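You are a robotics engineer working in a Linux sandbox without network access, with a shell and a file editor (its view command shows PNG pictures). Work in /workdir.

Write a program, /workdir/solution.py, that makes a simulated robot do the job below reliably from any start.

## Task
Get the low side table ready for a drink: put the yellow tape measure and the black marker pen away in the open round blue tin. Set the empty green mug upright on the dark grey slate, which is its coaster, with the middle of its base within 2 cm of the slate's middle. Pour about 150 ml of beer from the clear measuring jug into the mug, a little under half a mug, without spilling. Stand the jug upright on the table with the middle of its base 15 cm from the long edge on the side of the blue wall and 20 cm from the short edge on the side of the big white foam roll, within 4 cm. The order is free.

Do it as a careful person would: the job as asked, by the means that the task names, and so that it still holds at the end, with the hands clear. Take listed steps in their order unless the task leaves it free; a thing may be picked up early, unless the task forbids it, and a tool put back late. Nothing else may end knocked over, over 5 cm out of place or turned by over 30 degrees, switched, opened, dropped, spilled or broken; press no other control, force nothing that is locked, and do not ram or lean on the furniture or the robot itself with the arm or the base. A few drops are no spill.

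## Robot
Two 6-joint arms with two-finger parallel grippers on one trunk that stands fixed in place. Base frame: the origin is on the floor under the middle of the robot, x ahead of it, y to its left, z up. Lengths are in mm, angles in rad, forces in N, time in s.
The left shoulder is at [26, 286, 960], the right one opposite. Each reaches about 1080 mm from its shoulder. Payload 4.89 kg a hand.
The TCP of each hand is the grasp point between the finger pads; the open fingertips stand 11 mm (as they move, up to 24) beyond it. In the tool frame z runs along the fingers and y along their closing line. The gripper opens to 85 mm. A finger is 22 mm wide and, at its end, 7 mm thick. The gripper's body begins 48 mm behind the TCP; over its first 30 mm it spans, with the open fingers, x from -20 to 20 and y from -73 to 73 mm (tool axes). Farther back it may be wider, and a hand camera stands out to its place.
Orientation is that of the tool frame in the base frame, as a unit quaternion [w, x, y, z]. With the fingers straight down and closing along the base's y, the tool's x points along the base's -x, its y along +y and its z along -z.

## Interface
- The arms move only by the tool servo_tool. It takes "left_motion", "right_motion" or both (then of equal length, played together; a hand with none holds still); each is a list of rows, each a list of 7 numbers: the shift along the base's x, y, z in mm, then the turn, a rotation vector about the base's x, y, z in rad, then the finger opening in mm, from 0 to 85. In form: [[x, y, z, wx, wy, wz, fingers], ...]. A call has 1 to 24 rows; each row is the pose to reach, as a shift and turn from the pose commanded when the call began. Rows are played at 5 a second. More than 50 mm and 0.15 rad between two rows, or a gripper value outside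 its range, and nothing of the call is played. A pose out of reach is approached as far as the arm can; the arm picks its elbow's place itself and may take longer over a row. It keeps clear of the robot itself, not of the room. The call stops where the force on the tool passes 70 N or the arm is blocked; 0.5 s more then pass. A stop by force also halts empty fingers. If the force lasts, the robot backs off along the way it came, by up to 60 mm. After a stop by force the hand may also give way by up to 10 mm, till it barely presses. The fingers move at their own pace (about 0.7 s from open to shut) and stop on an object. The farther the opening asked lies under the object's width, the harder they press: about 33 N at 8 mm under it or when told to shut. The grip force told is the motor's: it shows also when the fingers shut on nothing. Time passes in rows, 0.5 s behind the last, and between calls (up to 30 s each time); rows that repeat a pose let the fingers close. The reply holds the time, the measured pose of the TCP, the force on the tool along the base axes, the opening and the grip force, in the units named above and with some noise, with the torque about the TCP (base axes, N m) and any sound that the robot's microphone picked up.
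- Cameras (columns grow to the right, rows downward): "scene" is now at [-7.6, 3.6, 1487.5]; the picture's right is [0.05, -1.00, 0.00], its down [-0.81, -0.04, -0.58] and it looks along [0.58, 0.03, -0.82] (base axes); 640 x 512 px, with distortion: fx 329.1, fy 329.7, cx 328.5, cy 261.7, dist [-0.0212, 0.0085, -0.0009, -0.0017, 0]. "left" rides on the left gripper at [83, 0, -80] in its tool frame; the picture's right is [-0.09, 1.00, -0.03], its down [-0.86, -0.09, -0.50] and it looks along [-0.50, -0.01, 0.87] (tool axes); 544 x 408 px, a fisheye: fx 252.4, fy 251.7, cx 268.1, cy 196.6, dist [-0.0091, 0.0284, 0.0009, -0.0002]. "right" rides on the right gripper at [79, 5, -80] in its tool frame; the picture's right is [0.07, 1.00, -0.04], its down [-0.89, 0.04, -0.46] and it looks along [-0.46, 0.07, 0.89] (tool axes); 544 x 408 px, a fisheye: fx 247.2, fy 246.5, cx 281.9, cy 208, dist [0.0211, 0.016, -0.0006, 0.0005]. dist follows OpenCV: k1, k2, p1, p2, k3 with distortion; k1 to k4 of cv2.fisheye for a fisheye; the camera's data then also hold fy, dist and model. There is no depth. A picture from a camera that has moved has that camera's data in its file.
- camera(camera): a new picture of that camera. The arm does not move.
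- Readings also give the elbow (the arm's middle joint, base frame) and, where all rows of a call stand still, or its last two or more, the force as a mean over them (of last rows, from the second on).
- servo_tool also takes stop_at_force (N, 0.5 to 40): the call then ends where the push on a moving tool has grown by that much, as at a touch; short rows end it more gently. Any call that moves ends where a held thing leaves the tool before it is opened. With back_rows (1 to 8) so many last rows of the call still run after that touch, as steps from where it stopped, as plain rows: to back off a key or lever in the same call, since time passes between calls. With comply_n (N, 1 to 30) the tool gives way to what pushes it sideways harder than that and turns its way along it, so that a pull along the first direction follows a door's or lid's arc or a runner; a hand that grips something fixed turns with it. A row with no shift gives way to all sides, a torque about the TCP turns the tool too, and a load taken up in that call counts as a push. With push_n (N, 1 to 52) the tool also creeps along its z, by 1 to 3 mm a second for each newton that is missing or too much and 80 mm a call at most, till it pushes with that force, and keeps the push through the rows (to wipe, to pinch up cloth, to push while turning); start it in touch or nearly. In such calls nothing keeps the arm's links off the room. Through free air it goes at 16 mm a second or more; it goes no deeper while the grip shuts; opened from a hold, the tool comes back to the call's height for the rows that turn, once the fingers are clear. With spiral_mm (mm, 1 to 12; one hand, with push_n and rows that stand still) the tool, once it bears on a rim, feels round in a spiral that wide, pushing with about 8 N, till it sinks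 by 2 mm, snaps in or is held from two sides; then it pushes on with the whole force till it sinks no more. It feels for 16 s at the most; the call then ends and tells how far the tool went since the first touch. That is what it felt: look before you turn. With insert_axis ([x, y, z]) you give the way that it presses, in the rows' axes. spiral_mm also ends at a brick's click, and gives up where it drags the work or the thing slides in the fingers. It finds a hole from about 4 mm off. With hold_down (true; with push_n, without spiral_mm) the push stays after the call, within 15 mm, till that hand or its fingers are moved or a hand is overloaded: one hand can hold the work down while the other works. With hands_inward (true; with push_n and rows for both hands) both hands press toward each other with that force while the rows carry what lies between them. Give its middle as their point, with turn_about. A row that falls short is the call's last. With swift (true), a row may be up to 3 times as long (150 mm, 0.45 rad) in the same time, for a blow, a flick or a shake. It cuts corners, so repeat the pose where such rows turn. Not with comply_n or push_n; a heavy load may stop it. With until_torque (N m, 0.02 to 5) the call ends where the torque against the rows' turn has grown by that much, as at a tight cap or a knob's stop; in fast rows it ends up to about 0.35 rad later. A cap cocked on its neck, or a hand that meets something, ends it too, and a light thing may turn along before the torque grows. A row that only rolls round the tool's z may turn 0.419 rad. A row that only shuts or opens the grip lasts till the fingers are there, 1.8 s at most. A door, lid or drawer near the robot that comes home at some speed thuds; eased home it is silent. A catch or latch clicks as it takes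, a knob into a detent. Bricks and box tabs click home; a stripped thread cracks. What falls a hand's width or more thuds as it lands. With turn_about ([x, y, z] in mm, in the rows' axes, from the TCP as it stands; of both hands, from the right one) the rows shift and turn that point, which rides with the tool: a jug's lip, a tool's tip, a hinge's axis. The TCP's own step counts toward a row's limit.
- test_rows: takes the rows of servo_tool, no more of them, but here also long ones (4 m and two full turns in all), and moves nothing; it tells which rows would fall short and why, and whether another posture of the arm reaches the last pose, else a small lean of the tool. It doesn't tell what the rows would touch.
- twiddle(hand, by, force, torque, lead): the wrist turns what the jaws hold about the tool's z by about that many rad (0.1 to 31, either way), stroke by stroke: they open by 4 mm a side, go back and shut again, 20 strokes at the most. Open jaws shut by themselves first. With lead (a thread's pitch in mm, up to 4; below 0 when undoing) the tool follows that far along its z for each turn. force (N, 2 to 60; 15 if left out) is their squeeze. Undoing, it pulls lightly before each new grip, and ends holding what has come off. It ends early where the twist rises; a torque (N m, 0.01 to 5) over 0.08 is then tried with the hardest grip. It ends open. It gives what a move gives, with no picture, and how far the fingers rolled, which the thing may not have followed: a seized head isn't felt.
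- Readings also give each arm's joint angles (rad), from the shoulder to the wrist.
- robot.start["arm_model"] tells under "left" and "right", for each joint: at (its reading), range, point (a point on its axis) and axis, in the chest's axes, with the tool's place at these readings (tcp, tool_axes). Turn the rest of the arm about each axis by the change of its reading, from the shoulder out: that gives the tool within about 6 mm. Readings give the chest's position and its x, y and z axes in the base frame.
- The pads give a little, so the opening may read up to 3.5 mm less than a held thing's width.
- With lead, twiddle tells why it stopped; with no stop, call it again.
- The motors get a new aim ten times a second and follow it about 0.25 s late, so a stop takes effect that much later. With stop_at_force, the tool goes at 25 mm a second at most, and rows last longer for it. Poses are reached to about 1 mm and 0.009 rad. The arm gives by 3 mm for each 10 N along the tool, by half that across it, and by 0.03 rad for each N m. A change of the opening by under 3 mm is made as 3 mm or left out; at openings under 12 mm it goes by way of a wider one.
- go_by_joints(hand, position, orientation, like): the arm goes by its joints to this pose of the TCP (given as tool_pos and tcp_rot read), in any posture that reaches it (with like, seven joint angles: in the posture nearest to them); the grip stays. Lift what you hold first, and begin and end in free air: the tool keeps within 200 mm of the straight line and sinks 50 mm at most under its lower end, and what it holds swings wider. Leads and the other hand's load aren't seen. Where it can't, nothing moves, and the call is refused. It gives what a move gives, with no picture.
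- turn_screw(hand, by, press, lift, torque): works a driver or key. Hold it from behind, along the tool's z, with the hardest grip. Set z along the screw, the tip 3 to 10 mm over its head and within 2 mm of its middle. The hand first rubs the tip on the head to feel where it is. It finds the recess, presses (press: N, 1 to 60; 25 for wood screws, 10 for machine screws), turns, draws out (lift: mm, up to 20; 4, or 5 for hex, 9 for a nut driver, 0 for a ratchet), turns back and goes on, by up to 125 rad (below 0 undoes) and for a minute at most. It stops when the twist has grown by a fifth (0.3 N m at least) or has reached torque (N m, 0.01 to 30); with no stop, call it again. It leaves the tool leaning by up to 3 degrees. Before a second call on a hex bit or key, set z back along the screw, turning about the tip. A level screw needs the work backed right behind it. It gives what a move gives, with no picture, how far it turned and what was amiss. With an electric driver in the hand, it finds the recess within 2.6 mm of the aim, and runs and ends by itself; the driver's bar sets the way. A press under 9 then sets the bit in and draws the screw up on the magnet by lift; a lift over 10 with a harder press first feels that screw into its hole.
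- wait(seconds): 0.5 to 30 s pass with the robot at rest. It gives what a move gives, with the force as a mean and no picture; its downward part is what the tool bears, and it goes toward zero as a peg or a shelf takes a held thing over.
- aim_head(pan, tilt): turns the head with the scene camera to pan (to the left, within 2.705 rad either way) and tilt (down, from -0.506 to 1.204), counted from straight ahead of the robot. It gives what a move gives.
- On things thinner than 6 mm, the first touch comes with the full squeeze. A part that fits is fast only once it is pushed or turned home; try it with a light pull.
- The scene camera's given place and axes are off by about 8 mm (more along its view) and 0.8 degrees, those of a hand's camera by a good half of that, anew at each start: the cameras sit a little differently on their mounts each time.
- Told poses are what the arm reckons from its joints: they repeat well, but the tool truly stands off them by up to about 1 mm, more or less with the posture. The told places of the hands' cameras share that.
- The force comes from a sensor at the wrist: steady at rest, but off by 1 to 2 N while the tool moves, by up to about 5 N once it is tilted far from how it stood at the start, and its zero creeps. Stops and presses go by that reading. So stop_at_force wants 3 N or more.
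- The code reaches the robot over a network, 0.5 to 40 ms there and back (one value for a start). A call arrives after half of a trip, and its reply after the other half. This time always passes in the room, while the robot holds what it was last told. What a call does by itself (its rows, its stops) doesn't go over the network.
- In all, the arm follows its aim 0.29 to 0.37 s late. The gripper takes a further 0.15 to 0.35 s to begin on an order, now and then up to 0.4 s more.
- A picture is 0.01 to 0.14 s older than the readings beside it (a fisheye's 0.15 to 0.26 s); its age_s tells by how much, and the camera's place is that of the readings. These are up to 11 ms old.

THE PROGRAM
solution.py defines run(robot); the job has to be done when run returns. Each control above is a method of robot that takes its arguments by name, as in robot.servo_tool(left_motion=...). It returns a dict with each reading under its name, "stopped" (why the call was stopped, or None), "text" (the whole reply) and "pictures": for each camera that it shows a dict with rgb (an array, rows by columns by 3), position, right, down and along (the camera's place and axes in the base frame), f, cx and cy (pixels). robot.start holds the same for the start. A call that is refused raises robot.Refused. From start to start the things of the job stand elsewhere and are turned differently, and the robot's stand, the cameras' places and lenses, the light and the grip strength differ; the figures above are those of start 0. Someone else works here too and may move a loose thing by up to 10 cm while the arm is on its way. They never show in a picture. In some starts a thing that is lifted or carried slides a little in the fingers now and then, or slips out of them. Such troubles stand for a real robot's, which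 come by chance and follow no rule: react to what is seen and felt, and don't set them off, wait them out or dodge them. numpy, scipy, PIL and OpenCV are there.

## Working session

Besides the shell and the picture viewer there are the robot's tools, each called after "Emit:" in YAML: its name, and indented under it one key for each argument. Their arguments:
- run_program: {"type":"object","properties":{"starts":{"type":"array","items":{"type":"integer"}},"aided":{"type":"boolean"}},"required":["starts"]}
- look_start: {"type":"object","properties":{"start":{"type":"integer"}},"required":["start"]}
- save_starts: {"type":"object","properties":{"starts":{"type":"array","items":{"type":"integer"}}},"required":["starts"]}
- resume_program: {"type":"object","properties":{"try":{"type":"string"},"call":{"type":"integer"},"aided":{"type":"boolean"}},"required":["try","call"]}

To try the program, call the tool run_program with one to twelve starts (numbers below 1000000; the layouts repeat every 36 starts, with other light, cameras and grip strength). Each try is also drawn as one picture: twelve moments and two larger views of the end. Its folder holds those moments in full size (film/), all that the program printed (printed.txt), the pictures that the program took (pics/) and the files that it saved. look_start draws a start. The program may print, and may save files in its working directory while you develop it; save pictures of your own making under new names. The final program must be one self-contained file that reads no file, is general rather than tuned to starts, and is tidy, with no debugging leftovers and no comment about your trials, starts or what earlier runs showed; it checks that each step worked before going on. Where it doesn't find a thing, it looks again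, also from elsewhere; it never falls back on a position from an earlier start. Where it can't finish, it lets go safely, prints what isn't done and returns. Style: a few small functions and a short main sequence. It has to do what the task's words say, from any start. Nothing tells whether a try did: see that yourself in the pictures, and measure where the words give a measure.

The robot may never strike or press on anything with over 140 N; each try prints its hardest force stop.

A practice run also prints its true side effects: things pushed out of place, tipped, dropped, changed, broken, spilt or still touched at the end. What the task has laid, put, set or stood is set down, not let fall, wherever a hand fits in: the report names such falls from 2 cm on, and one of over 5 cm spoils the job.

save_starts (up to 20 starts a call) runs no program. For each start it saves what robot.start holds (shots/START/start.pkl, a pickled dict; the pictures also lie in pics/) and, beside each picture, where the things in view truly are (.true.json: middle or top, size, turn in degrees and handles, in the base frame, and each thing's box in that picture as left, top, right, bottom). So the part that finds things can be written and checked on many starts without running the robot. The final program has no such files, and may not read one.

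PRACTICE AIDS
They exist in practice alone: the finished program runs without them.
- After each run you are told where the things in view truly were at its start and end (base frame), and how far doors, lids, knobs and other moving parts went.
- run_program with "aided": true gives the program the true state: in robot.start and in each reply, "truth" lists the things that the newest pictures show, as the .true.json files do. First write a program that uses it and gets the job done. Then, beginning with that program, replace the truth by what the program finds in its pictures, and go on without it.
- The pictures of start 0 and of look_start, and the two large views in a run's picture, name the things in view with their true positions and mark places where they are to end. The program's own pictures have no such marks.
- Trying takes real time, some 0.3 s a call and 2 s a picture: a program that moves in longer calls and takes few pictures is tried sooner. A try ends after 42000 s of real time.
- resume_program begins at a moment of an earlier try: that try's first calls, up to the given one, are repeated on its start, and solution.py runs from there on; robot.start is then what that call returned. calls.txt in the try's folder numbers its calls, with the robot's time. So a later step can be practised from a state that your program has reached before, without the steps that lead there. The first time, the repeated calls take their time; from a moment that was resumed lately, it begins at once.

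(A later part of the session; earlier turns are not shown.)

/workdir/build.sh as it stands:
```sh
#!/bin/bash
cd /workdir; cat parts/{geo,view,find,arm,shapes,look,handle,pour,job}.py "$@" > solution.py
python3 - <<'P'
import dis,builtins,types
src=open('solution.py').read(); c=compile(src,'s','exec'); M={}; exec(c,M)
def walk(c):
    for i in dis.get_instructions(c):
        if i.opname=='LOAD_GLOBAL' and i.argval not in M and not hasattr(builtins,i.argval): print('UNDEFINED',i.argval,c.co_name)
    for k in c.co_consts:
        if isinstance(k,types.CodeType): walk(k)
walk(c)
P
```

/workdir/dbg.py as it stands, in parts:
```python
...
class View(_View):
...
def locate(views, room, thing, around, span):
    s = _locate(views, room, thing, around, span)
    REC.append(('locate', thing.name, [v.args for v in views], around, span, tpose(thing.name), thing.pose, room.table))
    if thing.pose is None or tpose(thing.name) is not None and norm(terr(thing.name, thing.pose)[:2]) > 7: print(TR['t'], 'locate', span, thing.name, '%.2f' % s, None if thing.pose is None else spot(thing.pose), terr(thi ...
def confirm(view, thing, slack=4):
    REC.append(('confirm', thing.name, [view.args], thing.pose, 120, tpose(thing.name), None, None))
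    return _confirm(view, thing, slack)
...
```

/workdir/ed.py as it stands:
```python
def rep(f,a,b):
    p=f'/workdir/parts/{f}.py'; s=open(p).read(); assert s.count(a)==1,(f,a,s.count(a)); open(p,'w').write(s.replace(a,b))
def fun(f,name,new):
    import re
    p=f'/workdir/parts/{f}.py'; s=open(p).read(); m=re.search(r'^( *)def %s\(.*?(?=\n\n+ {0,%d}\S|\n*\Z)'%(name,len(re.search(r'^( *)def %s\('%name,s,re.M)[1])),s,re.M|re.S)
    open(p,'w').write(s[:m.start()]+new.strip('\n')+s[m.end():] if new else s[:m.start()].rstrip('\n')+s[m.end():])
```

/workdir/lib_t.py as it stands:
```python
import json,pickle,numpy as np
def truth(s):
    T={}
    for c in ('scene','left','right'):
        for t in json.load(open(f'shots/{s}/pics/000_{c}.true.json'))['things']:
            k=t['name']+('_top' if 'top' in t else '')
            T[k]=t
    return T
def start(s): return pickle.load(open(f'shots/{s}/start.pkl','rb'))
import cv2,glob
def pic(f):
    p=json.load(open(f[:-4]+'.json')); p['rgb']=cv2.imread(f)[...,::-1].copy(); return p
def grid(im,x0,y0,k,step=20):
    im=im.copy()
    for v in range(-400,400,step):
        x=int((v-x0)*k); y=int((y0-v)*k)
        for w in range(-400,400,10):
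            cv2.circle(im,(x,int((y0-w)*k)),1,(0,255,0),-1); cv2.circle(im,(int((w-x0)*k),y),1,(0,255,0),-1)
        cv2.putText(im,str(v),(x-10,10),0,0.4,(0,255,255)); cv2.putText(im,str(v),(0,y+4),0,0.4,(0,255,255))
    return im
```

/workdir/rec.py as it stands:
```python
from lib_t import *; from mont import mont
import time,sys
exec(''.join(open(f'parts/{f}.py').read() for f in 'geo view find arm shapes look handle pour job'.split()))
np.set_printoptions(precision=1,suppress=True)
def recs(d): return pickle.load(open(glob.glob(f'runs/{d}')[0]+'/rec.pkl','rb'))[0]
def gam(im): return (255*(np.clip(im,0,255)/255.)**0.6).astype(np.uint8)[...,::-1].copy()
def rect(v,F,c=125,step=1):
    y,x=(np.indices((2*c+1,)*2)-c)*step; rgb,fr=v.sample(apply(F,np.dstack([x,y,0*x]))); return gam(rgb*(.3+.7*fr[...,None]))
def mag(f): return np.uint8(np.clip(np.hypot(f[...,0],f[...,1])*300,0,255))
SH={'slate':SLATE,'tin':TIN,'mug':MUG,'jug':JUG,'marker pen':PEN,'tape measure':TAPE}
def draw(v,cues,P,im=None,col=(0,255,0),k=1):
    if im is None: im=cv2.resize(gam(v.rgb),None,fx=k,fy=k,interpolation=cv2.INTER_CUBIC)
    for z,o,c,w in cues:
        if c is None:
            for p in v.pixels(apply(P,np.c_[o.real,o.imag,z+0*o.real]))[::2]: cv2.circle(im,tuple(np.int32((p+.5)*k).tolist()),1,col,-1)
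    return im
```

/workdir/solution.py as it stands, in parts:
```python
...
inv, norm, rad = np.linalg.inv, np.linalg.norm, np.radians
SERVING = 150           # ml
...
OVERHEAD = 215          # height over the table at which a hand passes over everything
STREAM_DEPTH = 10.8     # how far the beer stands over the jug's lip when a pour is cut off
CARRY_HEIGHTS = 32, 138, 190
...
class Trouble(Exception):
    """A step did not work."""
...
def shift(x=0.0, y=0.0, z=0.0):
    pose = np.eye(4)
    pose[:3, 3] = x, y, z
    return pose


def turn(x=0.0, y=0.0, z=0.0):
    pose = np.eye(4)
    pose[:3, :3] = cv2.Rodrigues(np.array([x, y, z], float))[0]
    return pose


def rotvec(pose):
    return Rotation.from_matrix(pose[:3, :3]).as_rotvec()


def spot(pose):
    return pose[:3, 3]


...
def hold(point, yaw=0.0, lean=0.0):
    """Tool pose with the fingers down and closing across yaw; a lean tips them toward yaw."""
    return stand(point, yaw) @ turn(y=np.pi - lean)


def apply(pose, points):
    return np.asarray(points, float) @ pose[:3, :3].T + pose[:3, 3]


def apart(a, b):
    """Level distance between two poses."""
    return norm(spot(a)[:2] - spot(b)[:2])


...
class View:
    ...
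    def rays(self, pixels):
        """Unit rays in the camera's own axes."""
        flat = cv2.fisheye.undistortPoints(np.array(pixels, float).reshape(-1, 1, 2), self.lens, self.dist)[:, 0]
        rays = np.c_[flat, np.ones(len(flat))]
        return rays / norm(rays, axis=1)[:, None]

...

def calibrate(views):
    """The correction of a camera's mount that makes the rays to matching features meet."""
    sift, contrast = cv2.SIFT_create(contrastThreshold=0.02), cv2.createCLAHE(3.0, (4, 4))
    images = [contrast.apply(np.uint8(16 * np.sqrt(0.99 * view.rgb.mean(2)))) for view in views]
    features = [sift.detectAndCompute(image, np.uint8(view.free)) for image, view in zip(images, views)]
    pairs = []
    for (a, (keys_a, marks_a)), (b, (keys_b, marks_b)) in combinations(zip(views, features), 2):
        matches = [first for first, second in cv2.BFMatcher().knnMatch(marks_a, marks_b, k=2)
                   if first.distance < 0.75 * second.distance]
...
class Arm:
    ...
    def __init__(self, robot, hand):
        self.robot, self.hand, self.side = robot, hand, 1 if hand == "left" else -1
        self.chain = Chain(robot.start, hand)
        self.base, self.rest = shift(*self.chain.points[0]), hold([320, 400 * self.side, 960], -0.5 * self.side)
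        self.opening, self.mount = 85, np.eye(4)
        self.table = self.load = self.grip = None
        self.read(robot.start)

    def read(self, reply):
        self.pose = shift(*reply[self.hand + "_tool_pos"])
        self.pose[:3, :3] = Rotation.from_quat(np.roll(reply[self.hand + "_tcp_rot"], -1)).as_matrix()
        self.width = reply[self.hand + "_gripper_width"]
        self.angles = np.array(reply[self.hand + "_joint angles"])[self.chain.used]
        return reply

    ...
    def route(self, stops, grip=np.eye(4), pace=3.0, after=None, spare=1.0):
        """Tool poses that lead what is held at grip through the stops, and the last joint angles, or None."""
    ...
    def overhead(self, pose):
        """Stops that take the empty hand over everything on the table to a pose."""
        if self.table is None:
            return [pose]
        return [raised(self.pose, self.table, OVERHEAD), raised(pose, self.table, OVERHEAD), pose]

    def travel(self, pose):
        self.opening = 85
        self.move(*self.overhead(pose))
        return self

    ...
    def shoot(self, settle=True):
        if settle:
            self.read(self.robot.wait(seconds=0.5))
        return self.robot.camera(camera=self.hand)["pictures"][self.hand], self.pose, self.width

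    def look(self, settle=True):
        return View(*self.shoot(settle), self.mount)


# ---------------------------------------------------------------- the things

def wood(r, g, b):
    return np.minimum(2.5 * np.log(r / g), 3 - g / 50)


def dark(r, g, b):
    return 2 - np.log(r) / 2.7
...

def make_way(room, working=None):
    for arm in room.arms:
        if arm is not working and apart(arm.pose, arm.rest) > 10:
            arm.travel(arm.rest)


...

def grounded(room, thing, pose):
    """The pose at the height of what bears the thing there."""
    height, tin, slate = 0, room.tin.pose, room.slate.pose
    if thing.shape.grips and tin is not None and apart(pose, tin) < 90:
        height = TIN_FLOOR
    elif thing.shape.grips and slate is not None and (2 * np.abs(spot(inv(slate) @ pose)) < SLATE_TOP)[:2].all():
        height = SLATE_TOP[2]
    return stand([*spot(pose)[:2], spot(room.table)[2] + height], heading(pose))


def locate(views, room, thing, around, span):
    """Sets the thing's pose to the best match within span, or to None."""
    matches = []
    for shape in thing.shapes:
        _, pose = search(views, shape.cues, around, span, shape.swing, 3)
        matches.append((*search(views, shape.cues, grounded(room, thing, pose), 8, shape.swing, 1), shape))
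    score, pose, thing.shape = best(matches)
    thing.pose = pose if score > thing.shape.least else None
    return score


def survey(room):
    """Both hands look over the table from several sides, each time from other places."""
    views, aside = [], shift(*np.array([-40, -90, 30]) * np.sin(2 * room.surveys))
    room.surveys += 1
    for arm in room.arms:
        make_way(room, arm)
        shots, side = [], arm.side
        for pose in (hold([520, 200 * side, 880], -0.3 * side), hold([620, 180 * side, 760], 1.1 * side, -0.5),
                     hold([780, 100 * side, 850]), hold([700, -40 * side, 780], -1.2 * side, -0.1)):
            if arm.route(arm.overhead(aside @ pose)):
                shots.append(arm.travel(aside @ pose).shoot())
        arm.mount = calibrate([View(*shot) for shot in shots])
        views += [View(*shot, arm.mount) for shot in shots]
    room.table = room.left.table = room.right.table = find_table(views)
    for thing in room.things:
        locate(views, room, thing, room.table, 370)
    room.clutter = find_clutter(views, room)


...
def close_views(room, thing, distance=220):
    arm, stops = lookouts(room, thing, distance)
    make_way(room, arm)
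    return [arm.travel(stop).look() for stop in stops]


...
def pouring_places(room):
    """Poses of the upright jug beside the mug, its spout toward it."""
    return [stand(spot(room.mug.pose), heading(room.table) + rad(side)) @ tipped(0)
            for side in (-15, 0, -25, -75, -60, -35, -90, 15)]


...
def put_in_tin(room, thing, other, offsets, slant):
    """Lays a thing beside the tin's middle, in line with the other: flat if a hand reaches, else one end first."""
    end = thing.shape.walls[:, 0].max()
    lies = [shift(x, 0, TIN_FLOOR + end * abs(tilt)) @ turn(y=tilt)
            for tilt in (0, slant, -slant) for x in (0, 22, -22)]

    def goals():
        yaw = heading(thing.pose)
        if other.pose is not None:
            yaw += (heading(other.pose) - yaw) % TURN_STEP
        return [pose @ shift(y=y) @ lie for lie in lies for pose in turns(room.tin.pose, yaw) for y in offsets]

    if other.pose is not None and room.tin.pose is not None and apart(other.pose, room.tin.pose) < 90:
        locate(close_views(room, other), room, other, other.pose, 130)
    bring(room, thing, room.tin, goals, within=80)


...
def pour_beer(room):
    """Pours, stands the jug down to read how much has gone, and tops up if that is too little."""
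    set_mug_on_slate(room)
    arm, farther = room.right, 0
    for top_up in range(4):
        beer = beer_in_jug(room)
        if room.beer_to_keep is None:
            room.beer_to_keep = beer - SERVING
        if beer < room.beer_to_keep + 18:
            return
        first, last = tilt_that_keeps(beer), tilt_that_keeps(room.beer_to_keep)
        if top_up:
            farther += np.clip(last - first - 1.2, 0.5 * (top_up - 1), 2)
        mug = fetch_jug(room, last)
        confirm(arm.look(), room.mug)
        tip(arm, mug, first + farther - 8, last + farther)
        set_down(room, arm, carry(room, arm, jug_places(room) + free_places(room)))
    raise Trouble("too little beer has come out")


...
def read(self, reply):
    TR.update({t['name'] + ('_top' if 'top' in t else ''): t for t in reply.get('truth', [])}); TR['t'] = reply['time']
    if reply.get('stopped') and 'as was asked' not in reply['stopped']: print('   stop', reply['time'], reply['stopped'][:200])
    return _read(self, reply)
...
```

```bash
cd /workdir && cp -r parts parts_bak21 && cat > e1.py <<'E'
from ed import *
fun('view','calibrate','''
def features(view):
    """The camera's pose, its rays to the spots that stand out in a view, and what these look like."""
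    image = cv2.createCLAHE(3.0, (4, 4)).apply(np.uint8(16 * np.sqrt(0.99 * view.rgb.mean(2))))
    keys, looks = cv2.SIFT_create(contrastThreshold=0.02).detectAndCompute(image, np.uint8(view.free))
    return view.pose, view.rays([key.pt for key in keys]), looks


def calibrate(views):
    """The correction of a camera's mount that makes the rays to matching features meet."""
    pairs = []
    for (a, rays_a, looks_a), (b, rays_b, looks_b) in combinations(map(features, views), 2):
        matches = [first for first, second in cv2.BFMatcher().knnMatch(looks_a, looks_b, k=2)
                   if first.distance < 0.75 * second.distance]
        pairs.append((a, rays_a[[m.queryIdx for m in matches]], b, rays_b[[m.trainIdx for m in matches]]))

    def mount(x):
        return shift(*4 * x[:3]) @ turn(*0.008 * x[3:])

    def misses(x):
        result = [0.3 * x]
        for a, rays_a, b, rays_b in pairs:
            a, b = a @ mount(x), b @ mount(x)
            rays_a, rays_b, base = rays_a @ a[:3, :3].T, rays_b @ b[:3, :3].T, spot(b) - spot(a)
            across_a, across_b = np.cross(base, rays_a), np.cross(base, rays_b)
            result.append(250 * (across_a * rays_b).sum(1) / np.hypot(norm(across_a, axis=1), norm(across_b, axis=1)))
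        return np.concatenate(result)

    x = np.zeros(6)
    for pixels in (3, 1, 0.4):
        x = least_squares(misses, x, loss="cauchy", f_scale=pixels).x
    return mount(x)
''')
rep('arm','self.opening, self.mount = 85, np.eye(4)','self.opening, self.mount, self.first_shots = 85, np.eye(4), []')
rep('arm','''        return View(*self.shoot(settle), self.mount)
''','''        return View(*self.shoot(settle), self.mount)

    def look_from(self, poses):
        """Views from several poses; the first ten also calibrate the camera."""
        shots = [self.travel(pose).shoot() for pose in poses]
        if len(self.first_shots) < 10:
            self.first_shots += shots
            self.mount = calibrate([View(*shot) for shot in self.first_shots])
        return [View(*shot, self.mount) for shot in shots]
''')
rep('look','''        shots, side = [], arm.side
        for pose in (hold([520, 200 * side, 880], -0.3 * side), hold([620, 180 * side, 760], 1.1 * side, -0.5),
                     hold([780, 100 * side, 850]), hold([700, -40 * side, 780], -1.2 * side, -0.1)):
            if arm.route(arm.overhead(aside @ pose)):
                shots.append(arm.travel(aside @ pose).shoot())
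        arm.mount = calibrate([View(*shot) for shot in shots])
        views += [View(*shot, arm.mount) for shot in shots]
''','''        poses = [aside @ hold([x, y * arm.side, z], yaw * arm.side, lean) for x, y, z, yaw, lean in VIEWPOINTS]
        views += arm.look_from(pose for pose in poses if arm.route(arm.overhead(pose)))
''')
rep('look','''def make_way(''','''# Where the left hand surveys the table from (x, y, z, yaw, lean); the right hand mirrors it.
VIEWPOINTS = (520, 200, 880, -0.3, 0), (620, 180, 760, 1.1, -0.5), (780, 100, 850, 0, 0), (700, -40, 780, -1.2, -0.1)


def make_way(''')
rep('look','''    return [arm.travel(stop).look() for stop in stops]''','''    return arm.look_from(stops)''')
rep('look','''def grounded(room, thing, pose):
    """The pose at the height of what bears the thing there."""
    height, tin, slate = 0, room.tin.pose, room.slate.pose
    if thing.shape.grips and tin is not None and apart(pose, tin) < 90:
''','''def is_in_tin(room, pose, within=90):
    return pose is not None and room.tin.pose is not None and apart(pose, room.tin.pose) < within


def grounded(room, thing, pose):
    """The pose at the height of what bears the thing there."""
    height, slate = 0, room.slate.pose
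    if thing.shape.grips and is_in_tin(room, pose):
''')
rep('look','''    thing.pose = pose if score > thing.shape.least else None
    return score
''','''    half_hidden = thing is room.pen and is_in_tin(room, pose, 70) and is_in_tin(room, room.tape.pose)
    thing.pose = pose if score > thing.shape.least * (0.7 if half_hidden else 1) else None
''')
rep('job','''    if other.pose is not None and room.tin.pose is not None and apart(other.pose, room.tin.pose) < 90:''','''    if is_in_tin(room, other.pose):''')
rep('job','confirm(arm.look(), room.mug)','confirm(arm.look(), room.mug, slack=6)')
rep('geo','STREAM_DEPTH = 10.8','STREAM_DEPTH = 11.1')
E
python3 e1.py && sed -i "s/s = _locate(views, room, thing, around, span)/_locate(views, room, thing, around, span)/; s/ '%.2f' % s, None if/ None if/" dbg.py && ./build.sh && awk 'length>120' solution.py; cat mk.py | head -40; sed -n '/^def features/,/^def edges/p' solution.py
```

```text
# planner test: truth instead of pictures
import sys,time,numpy as np
from mock import Mock
from lib_t import *
M={}; exec(''.join(open(f'parts/{f}.py').read() for f in 'geo view find arm shapes look handle pour job'.split()),M); globals().update({k:v for k,v in M.items() if k[0]!='_'})
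def tp(T,n,z):
    t=T.get(n) or T[n+'_top']; return stand([*t.get('centre',t.get('top'))[:2],z],rad(t['yaw']+90*(n=='marker pen')))@shift(x={'mug':-19,'measuring jug':-16.5}.get(n,0))
def where():
    import traceback; e=sys.exc_info()[2]
    return ' @'+'>'.join('%s:%d'%(f.name,f.lineno) for f in traceback.extract_tb(e)[-3:-1])+str(last) if e else ''
last=''
for n in map(int,sys.argv[1:]):
    T=truth(n); z=T['low side table_top']['top'][2]; log=[]
    def survey(room):
        for a in room.arms: a.move(a.rest)
        room.table=room.left.table=room.right.table=tp(T,'low side table_top',z)@shift(-2,5)
        for t,k in zip(room.things,('slate','biscuit tin','mug','measuring jug','marker pen','tape measure')): t.pose=tp(T,k,z)
        room.clutter=apply(tp(T,'plastic strip coil',z),walls((circle(58),0,84)))
    def inspect(room,*things):
        if room.table is None: survey(room)
        for t in things: M['close_views'](room,t)
    beer=[380]
    def tip_(arm,mug,a,b): beer[0]-=150; log.append('h%d'%round(np.degrees(heading(inv(arm.table)@mug)))); tip(arm,mug,a,b)
    def pick_(room,t,arm,g): log.append('%s:%s%d'%(t.name[:3],arm.hand[0],round(np.degrees(np.arccos(-g[2,2]))))); pick(room,t,arm,g)
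    def set_(room,arm,goal):
        t=arm.load
        if t is room.tape: tr=obstacles(room,t); log.append('gap %.0f %.0f s%.0f'%(tr.query(apply(goal,t.shape.walls))[0].min(),tr.query(apply(goal@arm.grip,hand_points(50)))[0].min(),np.degrees(np.arccos(goal[2,2]))))
        set_down(room,arm,goal)
    def pw(room,arm,lift,way): log.append('^%.0f'%(spot(lift[-1]@inv(arm.grip))[2]-z)); play_watching(room,arm,lift,way)
    M.update(play_watching=pw,inspect=inspect,confirm=lambda *a,**k:0,has_slipped=lambda *a:0,locate=lambda *a:0,follow_slide=lambda *a:0,beer_in_jug=lambda r:(inspect(r,r.jug),close_views(r,r.jug,85),beer[0])[2],tip=tip_,pick=pick_,print=lambda *a: a[0]=='done:' or log.append('\n   '+' '.join(a)+where()))
    M['Arm'].look=lambda s,settle=0:0
    class Mk(Mock):
        def servo_tool(s,**k):
            r=Mock.servo_tool(s,**k); w={'mug':5,'jug':4,'mar':15,'tap':38}[([l for l in log if l[3:4]==':']or['mug'])[-1][:3]]
            r['left_gripper_width']=r['right_gripper_width']=w; s.rows+=len([v for kk,v in k.items() if 'motion' in kk][0]); r['stopped']='touch' if k.get('stop_at_force')==4 else None; return r
    m=Mk(n,M); m.rows=0; t=time.time(); M['run'](m); print(n,'%.0fs cpu, sim %.0fs'%(time.time()-t,m.rows/5+m.calls/2),*log,flush=True)
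def features(view):
    """The camera's pose, its rays to the spots that stand out in a view, and what these look like."""
    image = cv2.createCLAHE(3.0, (4, 4)).apply(np.uint8(16 * np.sqrt(0.99 * view.rgb.mean(2))))
    keys, looks = cv2.SIFT_create(contrastThreshold=0.02).detectAndCompute(image, np.uint8(view.free))
    return view.pose, view.rays([key.pt for key in keys]), looks


def calibrate(views):
    """The correction of a camera's mount that makes the rays to matching features meet."""
    pairs = []
    for (a, rays_a, looks_a), (b, rays_b, looks_b) in combinations(map(features, views), 2):
        matches = [first for first, second in cv2.BFMatcher().knnMatch(looks_a, looks_b, k=2)
                   if first.distance < 0.75 * second.distance]
        pairs.append((a, rays_a[[m.queryIdx for m in matches]], b, rays_b[[m.trainIdx for m in matches]]))

    def mount(x):
        return shift(*4 * x[:3]) @ turn(*0.008 * x[3:])

    def misses(x):
        result = [0.3 * x]
        for a, rays_a, b, rays_b in pairs:
            a, b = a @ mount(x), b @ mount(x)
            rays_a, rays_b, base = rays_a @ a[:3, :3].T, rays_b @ b[:3, :3].T, spot(b) - spot(a)
            across_a, across_b = np.cross(base, rays_a), np.cross(base, rays_b)
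            result.append(250 * (across_a * rays_b).sum(1) / np.hypot(norm(across_a, axis=1), norm(across_b, axis=1)))
        return np.concatenate(result)

    x = np.zeros(6)
    for pixels in (3, 1, 0.4):
        x = least_squares(misses, x, loss="cauchy", f_scale=pixels).x
    return mount(x)



def edges(rgb, step=1):
```

```bash
cd /workdir && cat > e2.py <<'E'
from ed import *
rep('view','''        pairs.append((a, rays_a[[m.queryIdx for m in matches]], b, rays_b[[m.trainIdx for m in matches]]))
''','''        if apart(a, b) > 50:
            pairs.append((a, rays_a[[m.queryIdx for m in matches]], b, rays_b[[m.trainIdx for m in matches]]))
''')
for i,f in enumerate('geo view find arm shapes look handle pour job'.split()):
    p=f'parts/{f}.py'; s=open(p).read().strip('\n'); open(p,'w').write(('\n\n' if i else '')+s+'\n')
E
python3 e2.py; sed -i "s/    M\['Arm'\].look=lambda s,settle=0:0/    M['Arm'].look=lambda s,settle=0:0; M['Arm'].look_from=lambda s,P:[s.travel(p) for p in P]/" mk.py
./build.sh; python3 -m pycodestyle --max-line-length=120 solution.py 2>&1 | head; python3 -m pyflakes solution.py 2>&1 | head -3; python3 - <<'E'
import re
s=open('/workdir/solution.py').read(); print(len(re.findall(r'\n\n\n\n',s)), s.count('\n'), [l for l in s.split('\n') if l!=l.rstrip()])
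E
cat > t3.py <<'E'
from rec import *
R=recs('021_start720'); S=R[0][2][4:]; f=S[0][0]['f']
T=[r[2] for r in R if r[0]=='locate' and len(r[2])==3 and r[2][0][0]['f']==f]
for X in (S,S+T[0],S+T[0]+T[1],S+T[0]+T[0]):
    t=time.process_time(); m=calibrate([View(*s[:3]) for s in X]); print(spot(m),np.degrees(rotvec(m)),time.process_time()-t)
E
python3 t3.py; python3 mk.py 0 5
```

```text
python3.13: No module named pycodestyle
python3.13: No module named pyflakes
0 1004 []
[ 6.6 -8.1  0.2] [-0.4 -0.   0. ] 0.754711082
[ 3.3 -2.9  8.1] [0.  0.  0.5] 2.009992655
[ 3.2 -3.   9. ] [0.  0.  0.4] 4.12554963
[ 3.3 -3.2  8.5] [0.  0.  0.5] 4.206282775999999
0 3s cpu, sim 378s mug:r0 ^32 mar:l0 tap:l17 ^138 jug:r4 ^32 h-25 ^33
5 4s cpu, sim 364s mug:r0 ^32 mar:l0 tap:l0 ^138 jug:r4 ^32 h-25 ^33
```

```bash
cd /workdir && cat > e3.py <<'E'
from ed import *
rep('pour','''    """Poses of the upright jug beside the mug, its spout toward it."""
''','''    """Poses of the upright jug beside the mug, its spout toward it."""
    if room.mug.pose is None:
        raise Trouble("the mug is not to be seen")
''')
rep('job','''        if beer < room.beer_to_keep + 18:
            return
''','''        if beer < room.beer_to_keep + 18:
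            print("about %.0f ml of beer are poured" % (room.beer_to_keep + SERVING - beer))
            return
''')
E
python3 e3.py && ./build.sh && awk 'length>120' solution.py; grep -n "pickle\|open(\|DRY\|FAKE" solution.py; tail -52 solution.py; cp solution.py sol_022.py
```

```text
def set_mug_on_slate(room):
    bring(room, room.mug, room.slate, lambda: mug_places(room), within=11)


def pour_beer(room):
    """Pours, stands the jug down to read how much has gone, and tops up if that is too little."""
    set_mug_on_slate(room)
    arm, farther = room.right, 0
    for top_up in range(4):
        beer = beer_in_jug(room)
        if room.beer_to_keep is None:
            room.beer_to_keep = beer - SERVING
        if beer < room.beer_to_keep + 18:
            print("about %.0f ml of beer are poured" % (room.beer_to_keep + SERVING - beer))
            return
        first, last = tilt_that_keeps(beer), tilt_that_keeps(room.beer_to_keep)
        if top_up:
            farther += np.clip(last - first - 1.2, 0.5 * (top_up - 1), 2)
        mug = fetch_jug(room, last)
        confirm(arm.look(), room.mug, slack=6)
        tip(arm, mug, first + farther - 8, last + farther)
        set_down(room, arm, carry(room, arm, jug_places(room) + free_places(room)))
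    raise Trouble("too little beer has come out")


def stand_jug_aside(room):
    bring(room, room.jug, None, lambda: jug_places(room), within=22)


def attempt(room, step, tries=6):
    """Tries a step a few times, letting go safely after each mishap; returns whether it is done."""
    for _ in range(tries):
        try:
            let_go(room)
            step(room)
            return True
        except (Trouble, room.left.robot.Refused) as trouble:
            print("%s: %s" % (step.__name__.replace("_", " "), trouble))
    return False


def run(robot):
    room = Room(robot)
    tidying, serving = (set_mug_on_slate, put_pen_away, put_tape_away), (pour_beer, stand_jug_aside)
    done = {step: attempt(room, step) for step in tidying + serving}
    for step in reversed(tidying):
        done[step] = attempt(room, step, tries=2)
    attempt(room, make_way)
    for step in done:
        print("done:" if done[step] else "NOT DONE:", step.__name__.replace("_", " "))
```

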